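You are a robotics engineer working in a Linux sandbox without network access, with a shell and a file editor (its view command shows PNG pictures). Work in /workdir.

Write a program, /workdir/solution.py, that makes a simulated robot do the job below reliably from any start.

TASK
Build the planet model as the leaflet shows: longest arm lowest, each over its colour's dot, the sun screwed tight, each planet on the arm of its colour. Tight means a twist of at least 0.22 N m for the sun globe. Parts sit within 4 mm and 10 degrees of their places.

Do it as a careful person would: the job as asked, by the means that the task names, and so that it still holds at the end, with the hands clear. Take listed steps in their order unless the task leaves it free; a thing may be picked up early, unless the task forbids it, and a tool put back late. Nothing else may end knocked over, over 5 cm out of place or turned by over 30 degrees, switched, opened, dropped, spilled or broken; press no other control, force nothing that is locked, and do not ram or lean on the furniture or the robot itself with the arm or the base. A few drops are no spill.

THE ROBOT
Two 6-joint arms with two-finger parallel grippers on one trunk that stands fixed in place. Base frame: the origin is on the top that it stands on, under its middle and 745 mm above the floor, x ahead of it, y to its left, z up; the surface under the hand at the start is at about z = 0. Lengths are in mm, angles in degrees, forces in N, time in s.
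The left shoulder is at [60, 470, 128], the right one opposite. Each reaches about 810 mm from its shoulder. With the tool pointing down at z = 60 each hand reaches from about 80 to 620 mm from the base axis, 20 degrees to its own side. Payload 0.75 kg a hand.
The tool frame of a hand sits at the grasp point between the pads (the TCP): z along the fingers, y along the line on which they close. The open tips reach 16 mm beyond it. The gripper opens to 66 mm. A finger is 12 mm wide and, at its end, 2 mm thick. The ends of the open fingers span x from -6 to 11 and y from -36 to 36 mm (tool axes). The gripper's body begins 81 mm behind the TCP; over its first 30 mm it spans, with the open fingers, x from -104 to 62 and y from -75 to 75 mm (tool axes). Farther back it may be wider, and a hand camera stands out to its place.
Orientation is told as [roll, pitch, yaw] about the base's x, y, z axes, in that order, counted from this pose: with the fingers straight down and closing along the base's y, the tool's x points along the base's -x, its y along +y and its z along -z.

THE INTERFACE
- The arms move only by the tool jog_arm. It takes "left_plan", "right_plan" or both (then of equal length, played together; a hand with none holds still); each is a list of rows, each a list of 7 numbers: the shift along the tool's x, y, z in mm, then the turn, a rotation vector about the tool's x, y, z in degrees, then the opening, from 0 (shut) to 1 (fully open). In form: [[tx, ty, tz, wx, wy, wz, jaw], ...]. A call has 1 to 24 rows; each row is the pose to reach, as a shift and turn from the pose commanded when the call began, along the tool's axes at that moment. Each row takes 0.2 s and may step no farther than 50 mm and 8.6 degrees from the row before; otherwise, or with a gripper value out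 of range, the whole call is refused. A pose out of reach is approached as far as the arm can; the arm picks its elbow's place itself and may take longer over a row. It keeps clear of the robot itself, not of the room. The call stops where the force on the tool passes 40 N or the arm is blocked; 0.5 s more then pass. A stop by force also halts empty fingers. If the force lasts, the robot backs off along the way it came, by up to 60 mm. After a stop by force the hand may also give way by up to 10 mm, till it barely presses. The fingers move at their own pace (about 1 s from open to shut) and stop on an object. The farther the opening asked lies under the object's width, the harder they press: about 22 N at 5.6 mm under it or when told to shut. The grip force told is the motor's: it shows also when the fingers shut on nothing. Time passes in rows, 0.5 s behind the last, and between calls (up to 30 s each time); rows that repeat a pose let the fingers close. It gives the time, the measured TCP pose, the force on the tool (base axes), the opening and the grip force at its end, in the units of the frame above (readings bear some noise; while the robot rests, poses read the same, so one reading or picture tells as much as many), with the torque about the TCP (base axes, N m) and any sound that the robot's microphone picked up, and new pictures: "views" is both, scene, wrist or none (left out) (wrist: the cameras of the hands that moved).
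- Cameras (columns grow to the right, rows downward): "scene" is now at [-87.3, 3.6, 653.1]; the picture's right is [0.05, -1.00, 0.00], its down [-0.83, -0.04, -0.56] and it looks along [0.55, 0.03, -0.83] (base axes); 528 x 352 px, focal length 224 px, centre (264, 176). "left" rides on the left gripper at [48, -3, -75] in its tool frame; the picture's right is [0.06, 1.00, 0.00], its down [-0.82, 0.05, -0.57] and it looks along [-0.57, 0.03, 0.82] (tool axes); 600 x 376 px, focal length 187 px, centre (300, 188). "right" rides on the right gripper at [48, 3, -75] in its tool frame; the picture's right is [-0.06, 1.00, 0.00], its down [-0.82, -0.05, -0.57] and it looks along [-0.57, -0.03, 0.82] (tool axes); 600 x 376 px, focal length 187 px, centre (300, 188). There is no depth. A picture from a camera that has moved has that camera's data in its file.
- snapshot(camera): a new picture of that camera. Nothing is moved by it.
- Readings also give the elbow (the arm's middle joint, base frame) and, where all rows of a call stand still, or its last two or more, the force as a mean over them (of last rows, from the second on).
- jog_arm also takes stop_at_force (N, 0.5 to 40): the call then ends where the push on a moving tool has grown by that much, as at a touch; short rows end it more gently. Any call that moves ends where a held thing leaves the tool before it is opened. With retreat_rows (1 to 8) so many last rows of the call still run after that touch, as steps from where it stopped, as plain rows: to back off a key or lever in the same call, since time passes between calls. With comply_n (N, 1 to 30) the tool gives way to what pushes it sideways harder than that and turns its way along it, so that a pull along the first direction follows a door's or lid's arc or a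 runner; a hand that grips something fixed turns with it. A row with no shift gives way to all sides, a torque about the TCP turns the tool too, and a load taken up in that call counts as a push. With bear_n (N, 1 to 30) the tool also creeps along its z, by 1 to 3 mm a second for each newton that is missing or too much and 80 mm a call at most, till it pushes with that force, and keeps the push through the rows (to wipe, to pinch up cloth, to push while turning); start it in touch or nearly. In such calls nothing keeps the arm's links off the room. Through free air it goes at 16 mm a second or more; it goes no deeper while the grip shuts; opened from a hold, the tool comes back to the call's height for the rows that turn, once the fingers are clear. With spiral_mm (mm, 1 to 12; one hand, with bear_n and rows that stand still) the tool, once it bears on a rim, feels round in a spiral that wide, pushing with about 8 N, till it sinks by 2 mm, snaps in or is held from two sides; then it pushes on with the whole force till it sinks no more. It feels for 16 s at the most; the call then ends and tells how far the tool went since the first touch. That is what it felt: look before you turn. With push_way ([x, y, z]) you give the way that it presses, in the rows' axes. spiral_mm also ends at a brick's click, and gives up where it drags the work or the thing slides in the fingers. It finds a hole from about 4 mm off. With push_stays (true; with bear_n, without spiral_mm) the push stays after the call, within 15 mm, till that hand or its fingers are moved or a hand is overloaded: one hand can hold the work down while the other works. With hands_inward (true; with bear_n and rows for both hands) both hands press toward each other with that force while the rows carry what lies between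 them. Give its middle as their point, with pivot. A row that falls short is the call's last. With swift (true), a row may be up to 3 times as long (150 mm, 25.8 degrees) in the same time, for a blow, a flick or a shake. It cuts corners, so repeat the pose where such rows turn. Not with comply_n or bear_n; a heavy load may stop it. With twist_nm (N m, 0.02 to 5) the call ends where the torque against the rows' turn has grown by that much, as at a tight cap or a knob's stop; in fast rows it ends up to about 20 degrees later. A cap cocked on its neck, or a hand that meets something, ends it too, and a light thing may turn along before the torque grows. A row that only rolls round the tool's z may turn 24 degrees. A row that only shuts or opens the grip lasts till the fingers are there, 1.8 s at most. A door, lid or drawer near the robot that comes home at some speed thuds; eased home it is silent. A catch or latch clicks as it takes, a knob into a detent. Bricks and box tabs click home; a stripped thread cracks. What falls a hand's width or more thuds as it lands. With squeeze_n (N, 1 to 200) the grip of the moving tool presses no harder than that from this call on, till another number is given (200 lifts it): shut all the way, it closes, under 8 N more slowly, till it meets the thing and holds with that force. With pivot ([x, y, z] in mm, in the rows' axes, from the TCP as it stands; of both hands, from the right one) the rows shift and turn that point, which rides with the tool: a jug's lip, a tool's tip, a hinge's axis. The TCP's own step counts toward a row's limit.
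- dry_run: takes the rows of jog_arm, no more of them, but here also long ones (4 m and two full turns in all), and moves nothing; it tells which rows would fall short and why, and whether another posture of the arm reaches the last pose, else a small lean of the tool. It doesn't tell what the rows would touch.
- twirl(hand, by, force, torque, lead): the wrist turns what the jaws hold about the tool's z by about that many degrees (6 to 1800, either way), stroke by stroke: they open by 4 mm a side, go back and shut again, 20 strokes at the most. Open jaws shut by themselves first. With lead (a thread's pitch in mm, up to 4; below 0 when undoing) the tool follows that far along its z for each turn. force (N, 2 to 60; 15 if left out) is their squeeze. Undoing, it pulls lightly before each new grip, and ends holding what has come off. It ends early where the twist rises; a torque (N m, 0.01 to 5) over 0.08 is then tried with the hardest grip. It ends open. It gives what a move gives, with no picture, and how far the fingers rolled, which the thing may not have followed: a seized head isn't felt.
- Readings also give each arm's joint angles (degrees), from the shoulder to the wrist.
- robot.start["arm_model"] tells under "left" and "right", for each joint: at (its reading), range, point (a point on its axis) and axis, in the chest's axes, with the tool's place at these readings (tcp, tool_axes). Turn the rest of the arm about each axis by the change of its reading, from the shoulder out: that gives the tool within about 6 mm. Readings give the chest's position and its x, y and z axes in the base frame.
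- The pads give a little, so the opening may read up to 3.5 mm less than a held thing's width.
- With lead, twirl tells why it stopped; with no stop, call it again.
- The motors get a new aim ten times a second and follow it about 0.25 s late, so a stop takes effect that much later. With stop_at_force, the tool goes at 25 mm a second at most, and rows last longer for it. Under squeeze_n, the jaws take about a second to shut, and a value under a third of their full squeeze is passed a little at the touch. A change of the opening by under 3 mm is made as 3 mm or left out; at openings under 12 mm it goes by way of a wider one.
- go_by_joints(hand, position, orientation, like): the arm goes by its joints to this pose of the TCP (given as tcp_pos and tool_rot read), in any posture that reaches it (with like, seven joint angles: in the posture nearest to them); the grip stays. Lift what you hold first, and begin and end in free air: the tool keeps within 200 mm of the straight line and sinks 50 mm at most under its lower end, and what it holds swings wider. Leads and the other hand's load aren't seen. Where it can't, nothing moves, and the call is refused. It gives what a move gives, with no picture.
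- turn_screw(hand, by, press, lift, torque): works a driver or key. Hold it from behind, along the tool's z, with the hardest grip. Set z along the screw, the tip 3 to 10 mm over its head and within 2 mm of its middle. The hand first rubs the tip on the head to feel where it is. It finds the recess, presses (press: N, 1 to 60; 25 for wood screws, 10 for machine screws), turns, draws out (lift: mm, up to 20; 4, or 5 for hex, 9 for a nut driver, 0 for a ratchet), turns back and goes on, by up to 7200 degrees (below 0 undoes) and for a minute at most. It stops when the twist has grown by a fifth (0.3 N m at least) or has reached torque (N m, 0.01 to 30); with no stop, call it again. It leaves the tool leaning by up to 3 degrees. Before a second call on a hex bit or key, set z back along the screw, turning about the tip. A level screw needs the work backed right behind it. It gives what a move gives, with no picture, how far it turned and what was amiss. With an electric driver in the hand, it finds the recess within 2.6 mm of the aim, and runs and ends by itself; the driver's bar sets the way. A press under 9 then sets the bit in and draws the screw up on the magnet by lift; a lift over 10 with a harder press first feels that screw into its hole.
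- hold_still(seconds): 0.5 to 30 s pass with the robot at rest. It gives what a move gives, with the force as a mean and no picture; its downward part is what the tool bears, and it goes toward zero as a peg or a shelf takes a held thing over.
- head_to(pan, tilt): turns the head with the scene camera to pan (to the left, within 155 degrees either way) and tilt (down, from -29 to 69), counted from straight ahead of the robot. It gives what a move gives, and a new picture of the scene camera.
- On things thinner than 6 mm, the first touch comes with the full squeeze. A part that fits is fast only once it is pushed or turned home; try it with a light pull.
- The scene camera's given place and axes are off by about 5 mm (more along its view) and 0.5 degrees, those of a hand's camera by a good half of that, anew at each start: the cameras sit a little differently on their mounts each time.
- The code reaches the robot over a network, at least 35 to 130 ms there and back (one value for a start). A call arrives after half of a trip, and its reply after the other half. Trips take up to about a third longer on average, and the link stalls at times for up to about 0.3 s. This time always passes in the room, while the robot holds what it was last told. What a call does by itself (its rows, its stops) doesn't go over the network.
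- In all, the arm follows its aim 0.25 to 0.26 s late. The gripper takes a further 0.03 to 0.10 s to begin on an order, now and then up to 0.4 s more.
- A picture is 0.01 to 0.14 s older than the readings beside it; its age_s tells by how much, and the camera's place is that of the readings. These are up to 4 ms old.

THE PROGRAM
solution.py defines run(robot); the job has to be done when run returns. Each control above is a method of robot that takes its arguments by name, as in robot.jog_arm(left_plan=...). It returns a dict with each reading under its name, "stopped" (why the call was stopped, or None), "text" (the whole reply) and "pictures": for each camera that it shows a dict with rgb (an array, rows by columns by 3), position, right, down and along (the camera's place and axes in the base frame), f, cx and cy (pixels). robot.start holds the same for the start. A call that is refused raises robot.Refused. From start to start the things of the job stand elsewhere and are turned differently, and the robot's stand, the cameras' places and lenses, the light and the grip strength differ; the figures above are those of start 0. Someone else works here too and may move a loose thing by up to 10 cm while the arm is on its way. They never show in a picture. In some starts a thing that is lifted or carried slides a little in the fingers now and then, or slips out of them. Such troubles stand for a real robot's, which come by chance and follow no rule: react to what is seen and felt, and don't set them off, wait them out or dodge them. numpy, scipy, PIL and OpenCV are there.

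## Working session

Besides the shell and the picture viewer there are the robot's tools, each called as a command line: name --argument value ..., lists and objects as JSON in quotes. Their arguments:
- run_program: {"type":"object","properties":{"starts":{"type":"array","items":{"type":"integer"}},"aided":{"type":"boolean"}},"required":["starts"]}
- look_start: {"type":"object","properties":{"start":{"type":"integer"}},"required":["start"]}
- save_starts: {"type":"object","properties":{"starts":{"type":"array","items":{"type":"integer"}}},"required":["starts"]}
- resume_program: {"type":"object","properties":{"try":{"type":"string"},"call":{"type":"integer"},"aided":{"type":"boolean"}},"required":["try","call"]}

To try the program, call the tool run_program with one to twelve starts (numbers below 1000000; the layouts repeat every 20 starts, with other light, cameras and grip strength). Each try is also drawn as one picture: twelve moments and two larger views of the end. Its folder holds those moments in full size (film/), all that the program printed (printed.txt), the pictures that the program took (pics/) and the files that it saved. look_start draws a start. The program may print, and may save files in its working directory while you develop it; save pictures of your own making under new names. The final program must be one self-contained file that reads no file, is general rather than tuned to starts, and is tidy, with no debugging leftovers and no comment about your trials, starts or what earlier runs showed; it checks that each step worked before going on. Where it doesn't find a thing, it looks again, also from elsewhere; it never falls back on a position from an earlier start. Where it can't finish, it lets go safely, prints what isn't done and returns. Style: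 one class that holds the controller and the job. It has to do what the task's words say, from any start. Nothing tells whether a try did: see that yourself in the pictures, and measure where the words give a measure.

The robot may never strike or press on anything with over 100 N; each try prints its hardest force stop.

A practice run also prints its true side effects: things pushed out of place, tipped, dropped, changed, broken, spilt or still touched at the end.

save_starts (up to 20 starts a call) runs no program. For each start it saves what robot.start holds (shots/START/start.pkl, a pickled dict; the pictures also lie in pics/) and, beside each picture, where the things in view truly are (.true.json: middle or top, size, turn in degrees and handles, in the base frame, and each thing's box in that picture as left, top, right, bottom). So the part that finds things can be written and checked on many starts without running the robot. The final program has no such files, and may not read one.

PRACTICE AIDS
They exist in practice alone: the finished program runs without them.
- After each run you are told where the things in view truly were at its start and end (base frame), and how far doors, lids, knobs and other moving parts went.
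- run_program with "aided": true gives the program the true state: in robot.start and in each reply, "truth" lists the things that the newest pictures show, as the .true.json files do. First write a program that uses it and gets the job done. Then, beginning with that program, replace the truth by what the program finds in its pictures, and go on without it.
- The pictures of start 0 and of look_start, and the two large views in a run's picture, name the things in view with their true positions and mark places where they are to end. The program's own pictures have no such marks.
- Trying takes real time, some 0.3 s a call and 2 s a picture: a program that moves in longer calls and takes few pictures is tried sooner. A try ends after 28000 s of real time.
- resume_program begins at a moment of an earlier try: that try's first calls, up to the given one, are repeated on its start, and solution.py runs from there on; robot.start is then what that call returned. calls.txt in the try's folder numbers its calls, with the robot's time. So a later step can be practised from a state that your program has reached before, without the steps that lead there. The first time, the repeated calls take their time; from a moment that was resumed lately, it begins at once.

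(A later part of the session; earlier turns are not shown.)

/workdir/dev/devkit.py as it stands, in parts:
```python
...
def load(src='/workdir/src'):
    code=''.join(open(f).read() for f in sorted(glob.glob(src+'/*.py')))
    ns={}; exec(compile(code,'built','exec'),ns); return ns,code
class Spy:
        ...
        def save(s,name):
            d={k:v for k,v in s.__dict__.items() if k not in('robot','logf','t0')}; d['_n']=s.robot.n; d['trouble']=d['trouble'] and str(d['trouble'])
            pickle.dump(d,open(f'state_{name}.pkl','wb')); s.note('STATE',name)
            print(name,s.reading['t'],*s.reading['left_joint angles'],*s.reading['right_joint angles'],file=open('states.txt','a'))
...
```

save_starts --starts '[5089,2046,5043]'

```text
shots/5089: start.pkl, pics/000_scene.true.json, pics/000_right.true.json, pics/000_left.true.json
shots/2046: start.pkl, pics/000_scene.true.json, pics/000_right.true.json, pics/000_left.true.json
shots/5043: start.pkl, pics/000_scene.true.json, pics/000_right.true.json, pics/000_left.true.json
```

View /workdir/runs/074_start5089/film.png

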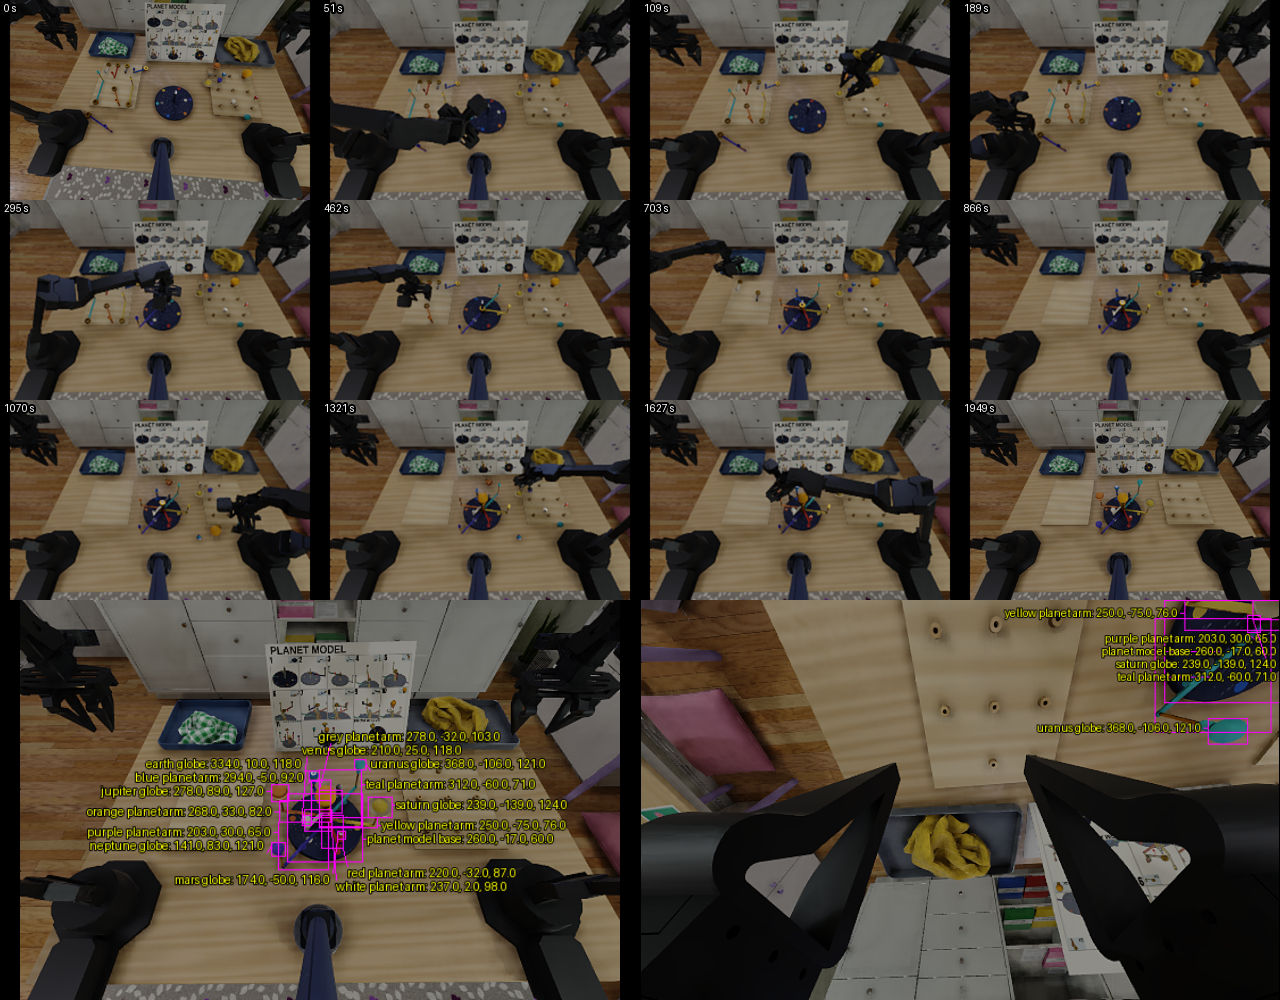

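```bash
cd /workdir && python - <<'EOF'
import json
for s in (5089,2046,5043):
    t=json.load(open(f'shots/{s}/pics/000_scene.true.json'))
    items=t if isinstance(t,list) else next(v for v in t.values() if isinstance(v,list))
    print('==',s)
    for it in items:
        if 'globe' in json.dumps(it): print({k:v for k,v in it.items() if k not in('box','handles')})
EOF
sed -n 1028,1087p runs/074_start5043/calls.txt | tr '\n' '|'
python - <<'EOF'
from PIL import Image, ImageDraw
import numpy as np
d='/workdir/runs/074_start5043/pics/'
names=['1104_right','1106_right','1107_right','1109_right','1145_right','1148_right']
ims=[]
for n in names:
    im=Image.open(d+n+'.png').convert('RGB').resize((840,526),Image.LANCZOS)
    ImageDraw.Draw(im).text((4,4),n,fill=(255,0,0)); ims.append(np.array(im))
Image.fromarray(np.vstack([np.hstack(ims[i:i+2]) for i in (0,2,4)])).save('/workdir/tmp/rec_E.png')
EOF
```

```text
== 5089
{'name': 'neptune globe', 'centre': [390.0, -293.0, 27.0], 'size': [27.0, 25.0, 39.0], 'yaw': 61.0, 'tilt': 0, 'foot_top_z': [8.0, 47.0]}
{'name': 'uranus globe', 'centre': [181.0, -400.0, 20.0], 'size': [28.0, 26.0, 40.0], 'yaw': 15.0, 'tilt': 0, 'foot_top_z': [0.0, 40.0]}
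{'name': 'saturn globe', 'centre': [369.0, -227.0, 23.0], 'size': [54.0, 54.0, 45.0], 'yaw': -87.0, 'tilt': 0, 'foot_top_z': [0.0, 45.0]}
{'name': 'jupiter globe', 'centre': [487.0, -285.0, 34.0], 'size': [39.0, 37.0, 51.0], 'yaw': -149.0, 'tilt': 0, 'foot_top_z': [8.0, 59.0]}
{'name': 'mars globe', 'centre': [295.0, -470.0, 23.0], 'size': [18.0, 17.0, 30.0], 'yaw': 84.0, 'tilt': 0, 'foot_top_z': [8.0, 38.0]}
{'name': 'earth globe', 'centre': [434.0, -323.0, 25.0], 'size': [23.0, 22.0, 35.0], 'yaw': 6.0, 'tilt': 0, 'foot_top_z': [8.0, 43.0]}
{'name': 'venus globe', 'centre': [261.0, -345.0, 25.0], 'size': [22.0, 21.0, 34.0], 'yaw': 73.0, 'tilt': 0, 'foot_top_z': [8.0, 42.0]}
== 2046
{'name': 'neptune globe', 'centre': [473.0, -202.0, 27.0], 'size': [27.0, 25.0, 39.0], 'yaw': -146.0, 'tilt': 0, 'foot_top_z': [8.0, 47.0]}
{'name': 'uranus globe', 'centre': [236.0, -381.0, 28.0], 'size': [28.0, 26.0, 40.0], 'yaw': 59.0, 'tilt': 0, 'foot_top_z': [8.0, 48.0]}
{'name': 'saturn globe', 'centre': [340.0, -265.0, 33.0], 'size': [54.0, 54.0, 45.0], 'yaw': 180.0, 'tilt': 0, 'foot_top_z': [10.0, 55.0]}
{'name': 'jupiter globe', 'centre': [354.0, -139.0, 26.0], 'size': [39.0, 37.0, 51.0], 'yaw': 12.0, 'tilt': 0, 'foot_top_z': [0.0, 51.0]}
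{'name': 'mars globe', 'centre': [284.0, -208.0, 23.0], 'size': [18.0, 17.0, 30.0], 'yaw': 154.0, 'tilt': 0, 'foot_top_z': [8.0, 38.0]}
{'name': 'earth globe', 'centre': [323.0, -326.0, 25.0], 'size': [23.0, 22.0, 35.0], 'yaw': -22.0, 'tilt': 0, 'foot_top_z': [8.0, 43.0]}
{'name': 'venus globe', 'centre': [200.0, -302.0, 25.0], 'size': [22.0, 21.0, 34.0], 'yaw': -77.0, 'tilt': 0, 'foot_top_z': [8.0, 42.0]}
== 5043
{'name': 'neptune globe', 'centre': [331.0, -331.0, 27.0], 'size': [27.0, 25.0, 39.0], 'yaw': 70.0, 'tilt': 0, 'foot_top_z': [8.0, 47.0]}
{'name': 'uranus globe', 'centre': [274.0, -167.0, 28.0], 'size': [28.0, 26.0, 40.0], 'yaw': -123.0, 'tilt': 0, 'foot_top_z': [8.0, 48.0]}
{'name': 'saturn globe', 'centre': [340.0, -265.0, 33.0], 'size': [54.0, 54.0, 45.0], 'yaw': -180.0, 'tilt': 0, 'foot_top_z': [10.0, 55.0]}
{'name': 'jupiter globe', 'centre': [427.0, -215.0, 34.0], 'size': [39.0, 37.0, 51.0], 'yaw': -77.0, 'tilt': 0, 'foot_top_z': [8.0, 59.0]}
{'name': 'mars globe', 'centre': [174.0, -301.0, 15.0], 'size': [18.0, 17.0, 30.0], 'yaw': 3.0, 'tilt': 0, 'foot_top_z': [0.0, 30.0]}
{'name': 'earth globe', 'centre': [376.0, -199.0, 25.0], 'size': [23.0, 22.0, 35.0], 'yaw': -87.0, 'tilt': 0, 'foot_top_z': [8.0, 43.0]}
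{'name': 'venus globe', 'centre': [274.0, -260.0, 25.0], 'size': [22.0, 21.0, 34.0], 'yaw': -114.0, 'tilt': 0, 'foot_top_z': [8.0, 42.0]}
1028 1640.8 s jog_arm|1029 1641.6 s jog_arm|1030 1643.6 s jog_arm|1031 1643.7 s snapshot|1032 1645.6 s jog_arm|1033 1647.4 s jog_arm|1034 1647.5 s snapshot|1035 1648.5 s jog_arm|1036 1649.7 s jog_arm|1037 1652.5 s jog_arm|1038 1652.6 s snapshot|1039 1654.3 s jog_arm|1040 1656.0 s jog_arm|1041 1658.6 s jog_arm|1042 1658.7 s snapshot|1043 1661.0 s jog_arm|1044 1664.0 s jog_arm|1045 1667.3 s jog_arm|1046 1667.4 s dry_run|1047 1672.5 s jog_arm|1048 1674.4 s jog_arm|1049 1678.6 s jog_arm|1050 1682.4 s jog_arm|1051 1682.5 s snapshot|1052 1685.8 s jog_arm|1053 1686.7 s jog_arm|1054 1686.8 s snapshot|1055 1688.3 s jog_arm|1056 1689.1 s jog_arm|1057 1690.3 s jog_arm|1058 1691.5 s jog_arm|1059 1694.0 s jog_arm|1060 1695.0 s jog_arm|1061 1695.8 s go_by_joints|1062 1696.7 s go_by_joints|1063 1698.7 s jog_arm|1064 1699.5 s jog_arm|1065 1699.6 s snapshot|1066 1701.1 s jog_arm|1067 1703.1 s jog_arm|1068 1704.7 s jog_arm|1069 1705.6 s jog_arm|1070 1706.5 s jog_arm|1071 1707.3 s jog_arm|1072 1708.5 s jog_arm|1073 1710.7 s jog_arm|1074 1711.8 s jog_arm|1075 1711.9 s snapshot|1076 1713.1 s jog_arm|1077 1714.3 s jog_arm|1078 1715.3 s jog_arm|1079 1717.6 s jog_arm|1080 1718.6 s jog_arm|1081 1722.0 s jog_arm|1082 1725.2 s jog_arm|1083 1728.5 s jog_arm|1084 1728.6 s dry_run|1085 1733.5 s jog_arm|1086 1735.9 s jog_arm|1087 1739.9 s jog_arm|
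```

View /workdir/tmp/rec_E.png

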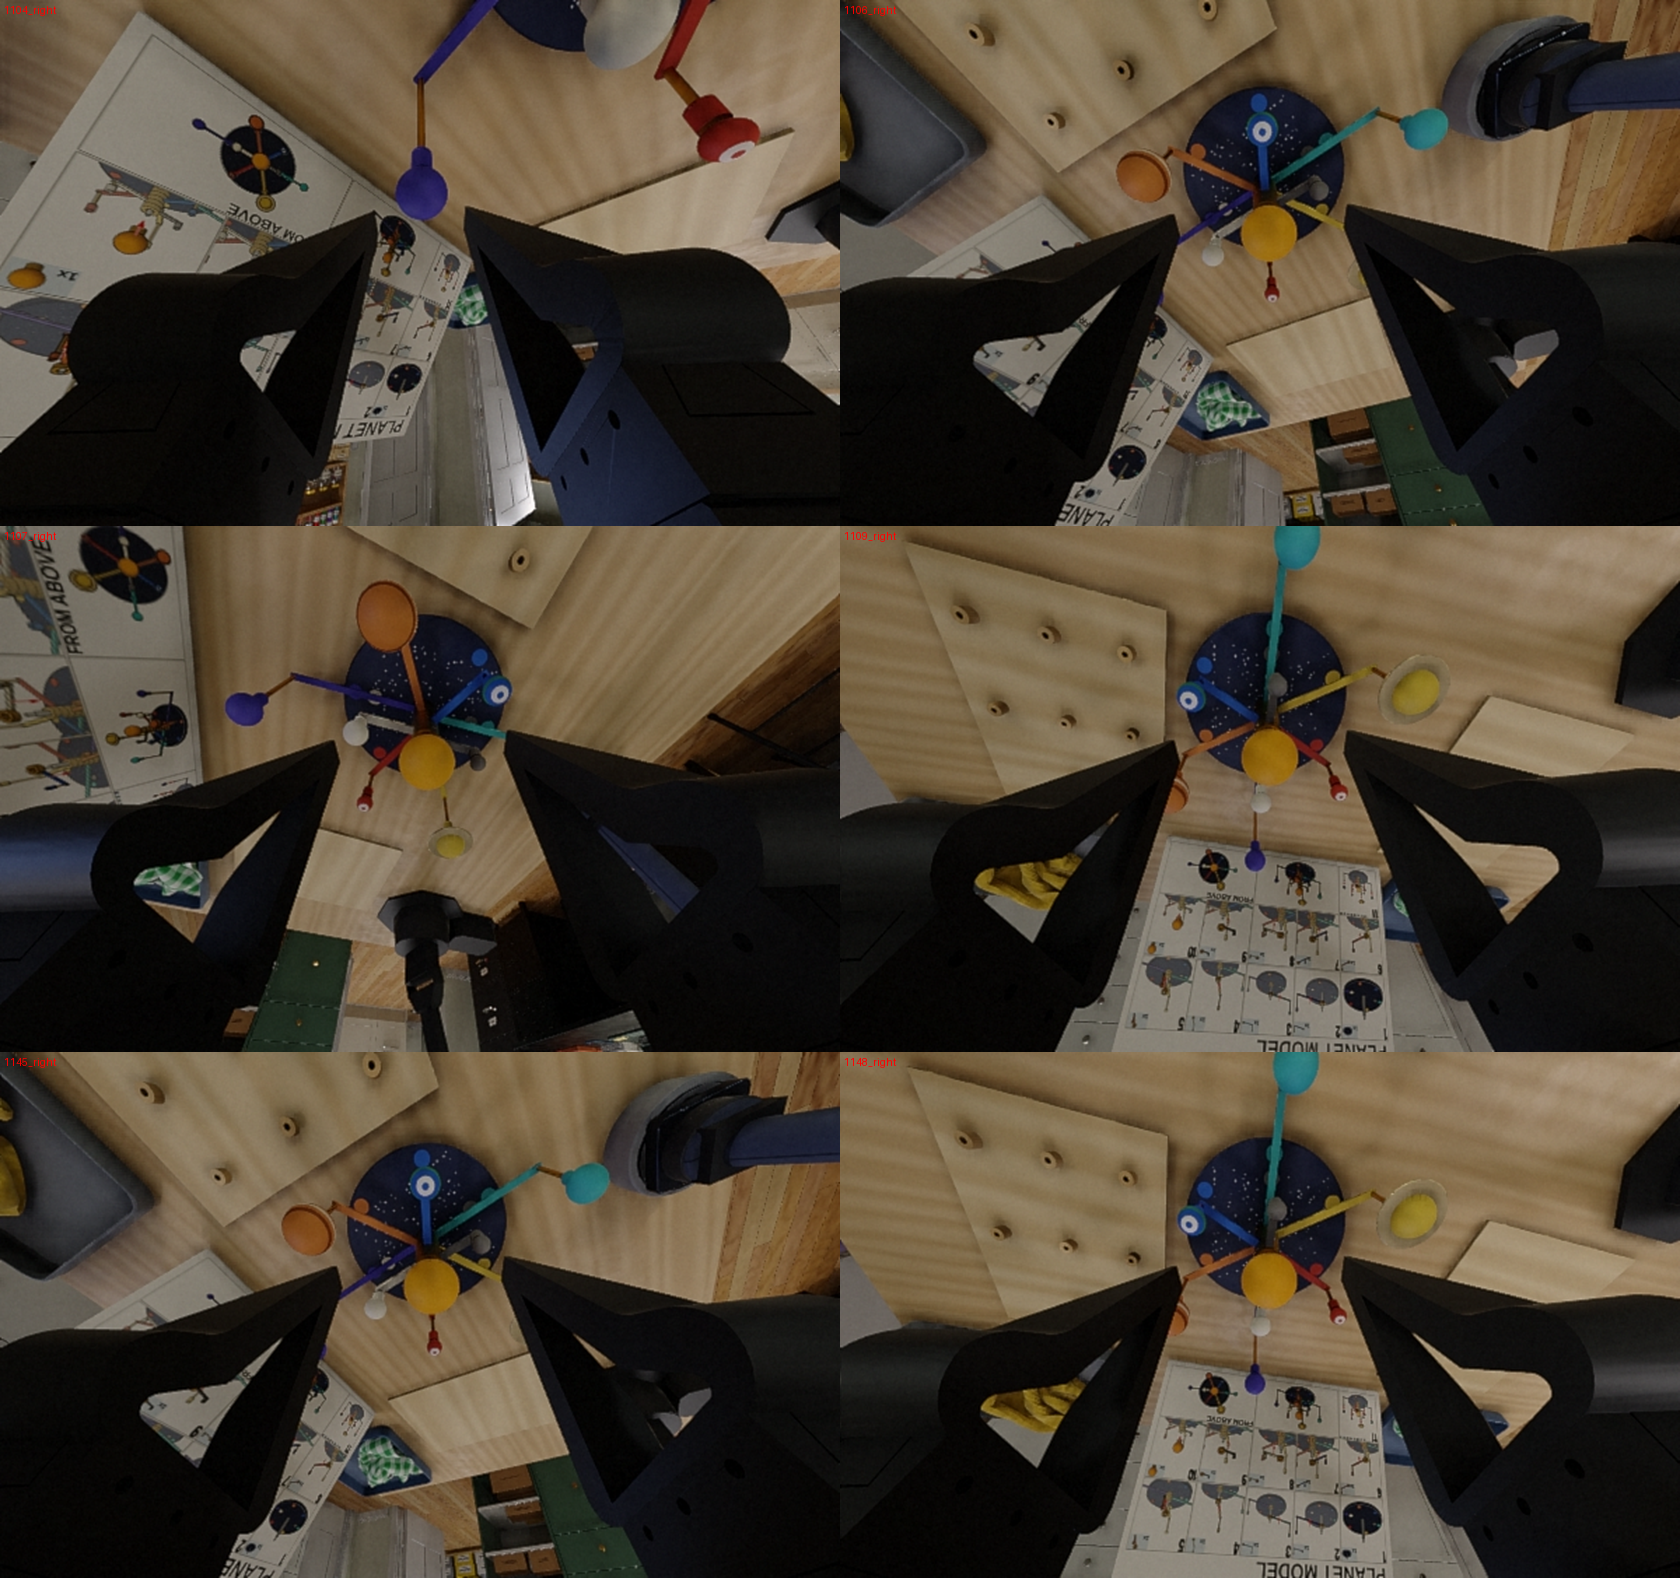

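View /workdir/runs/074_start5043/film.png

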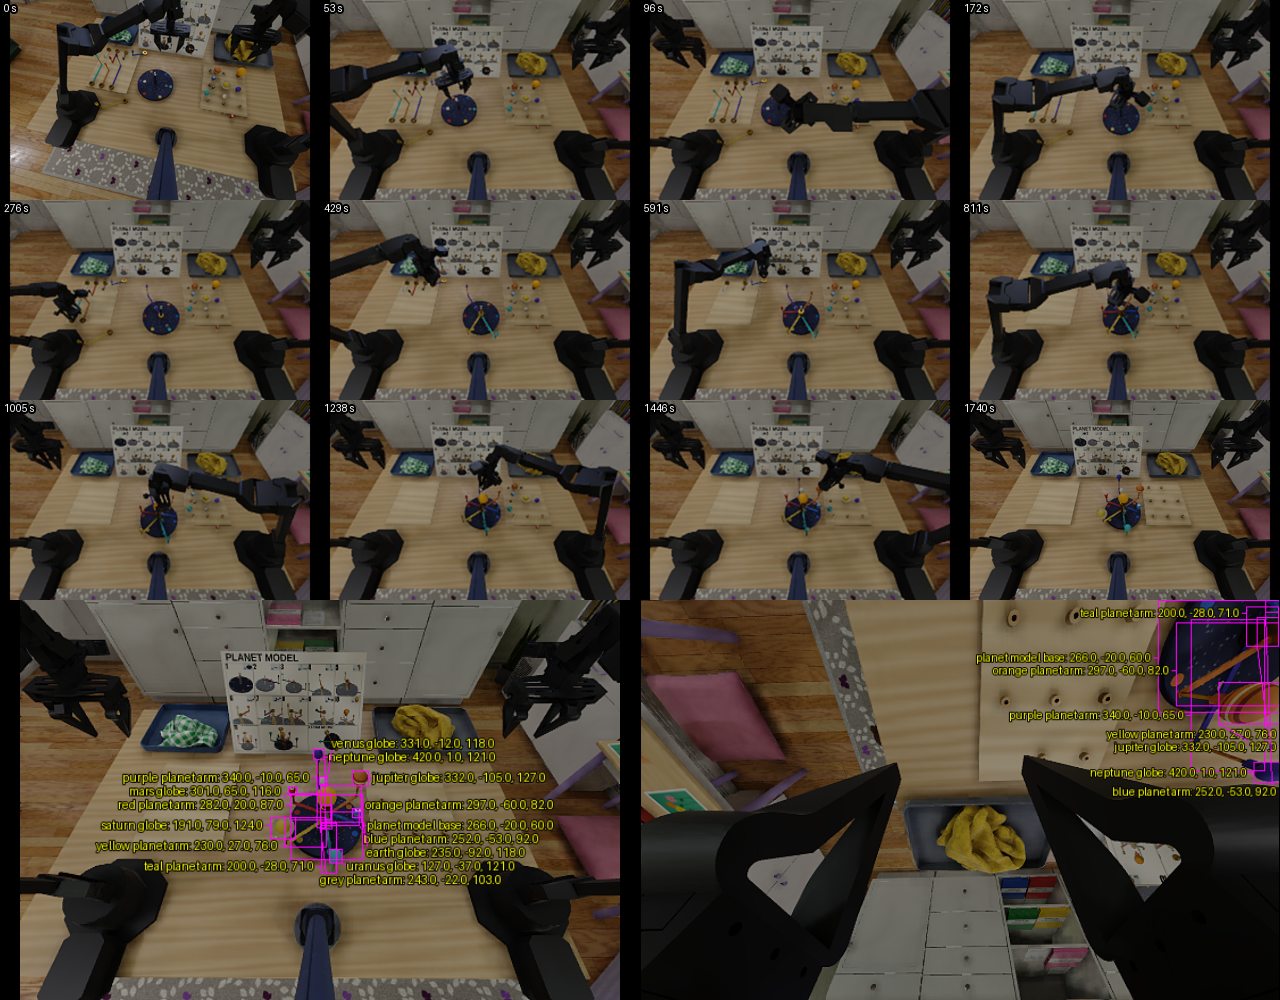

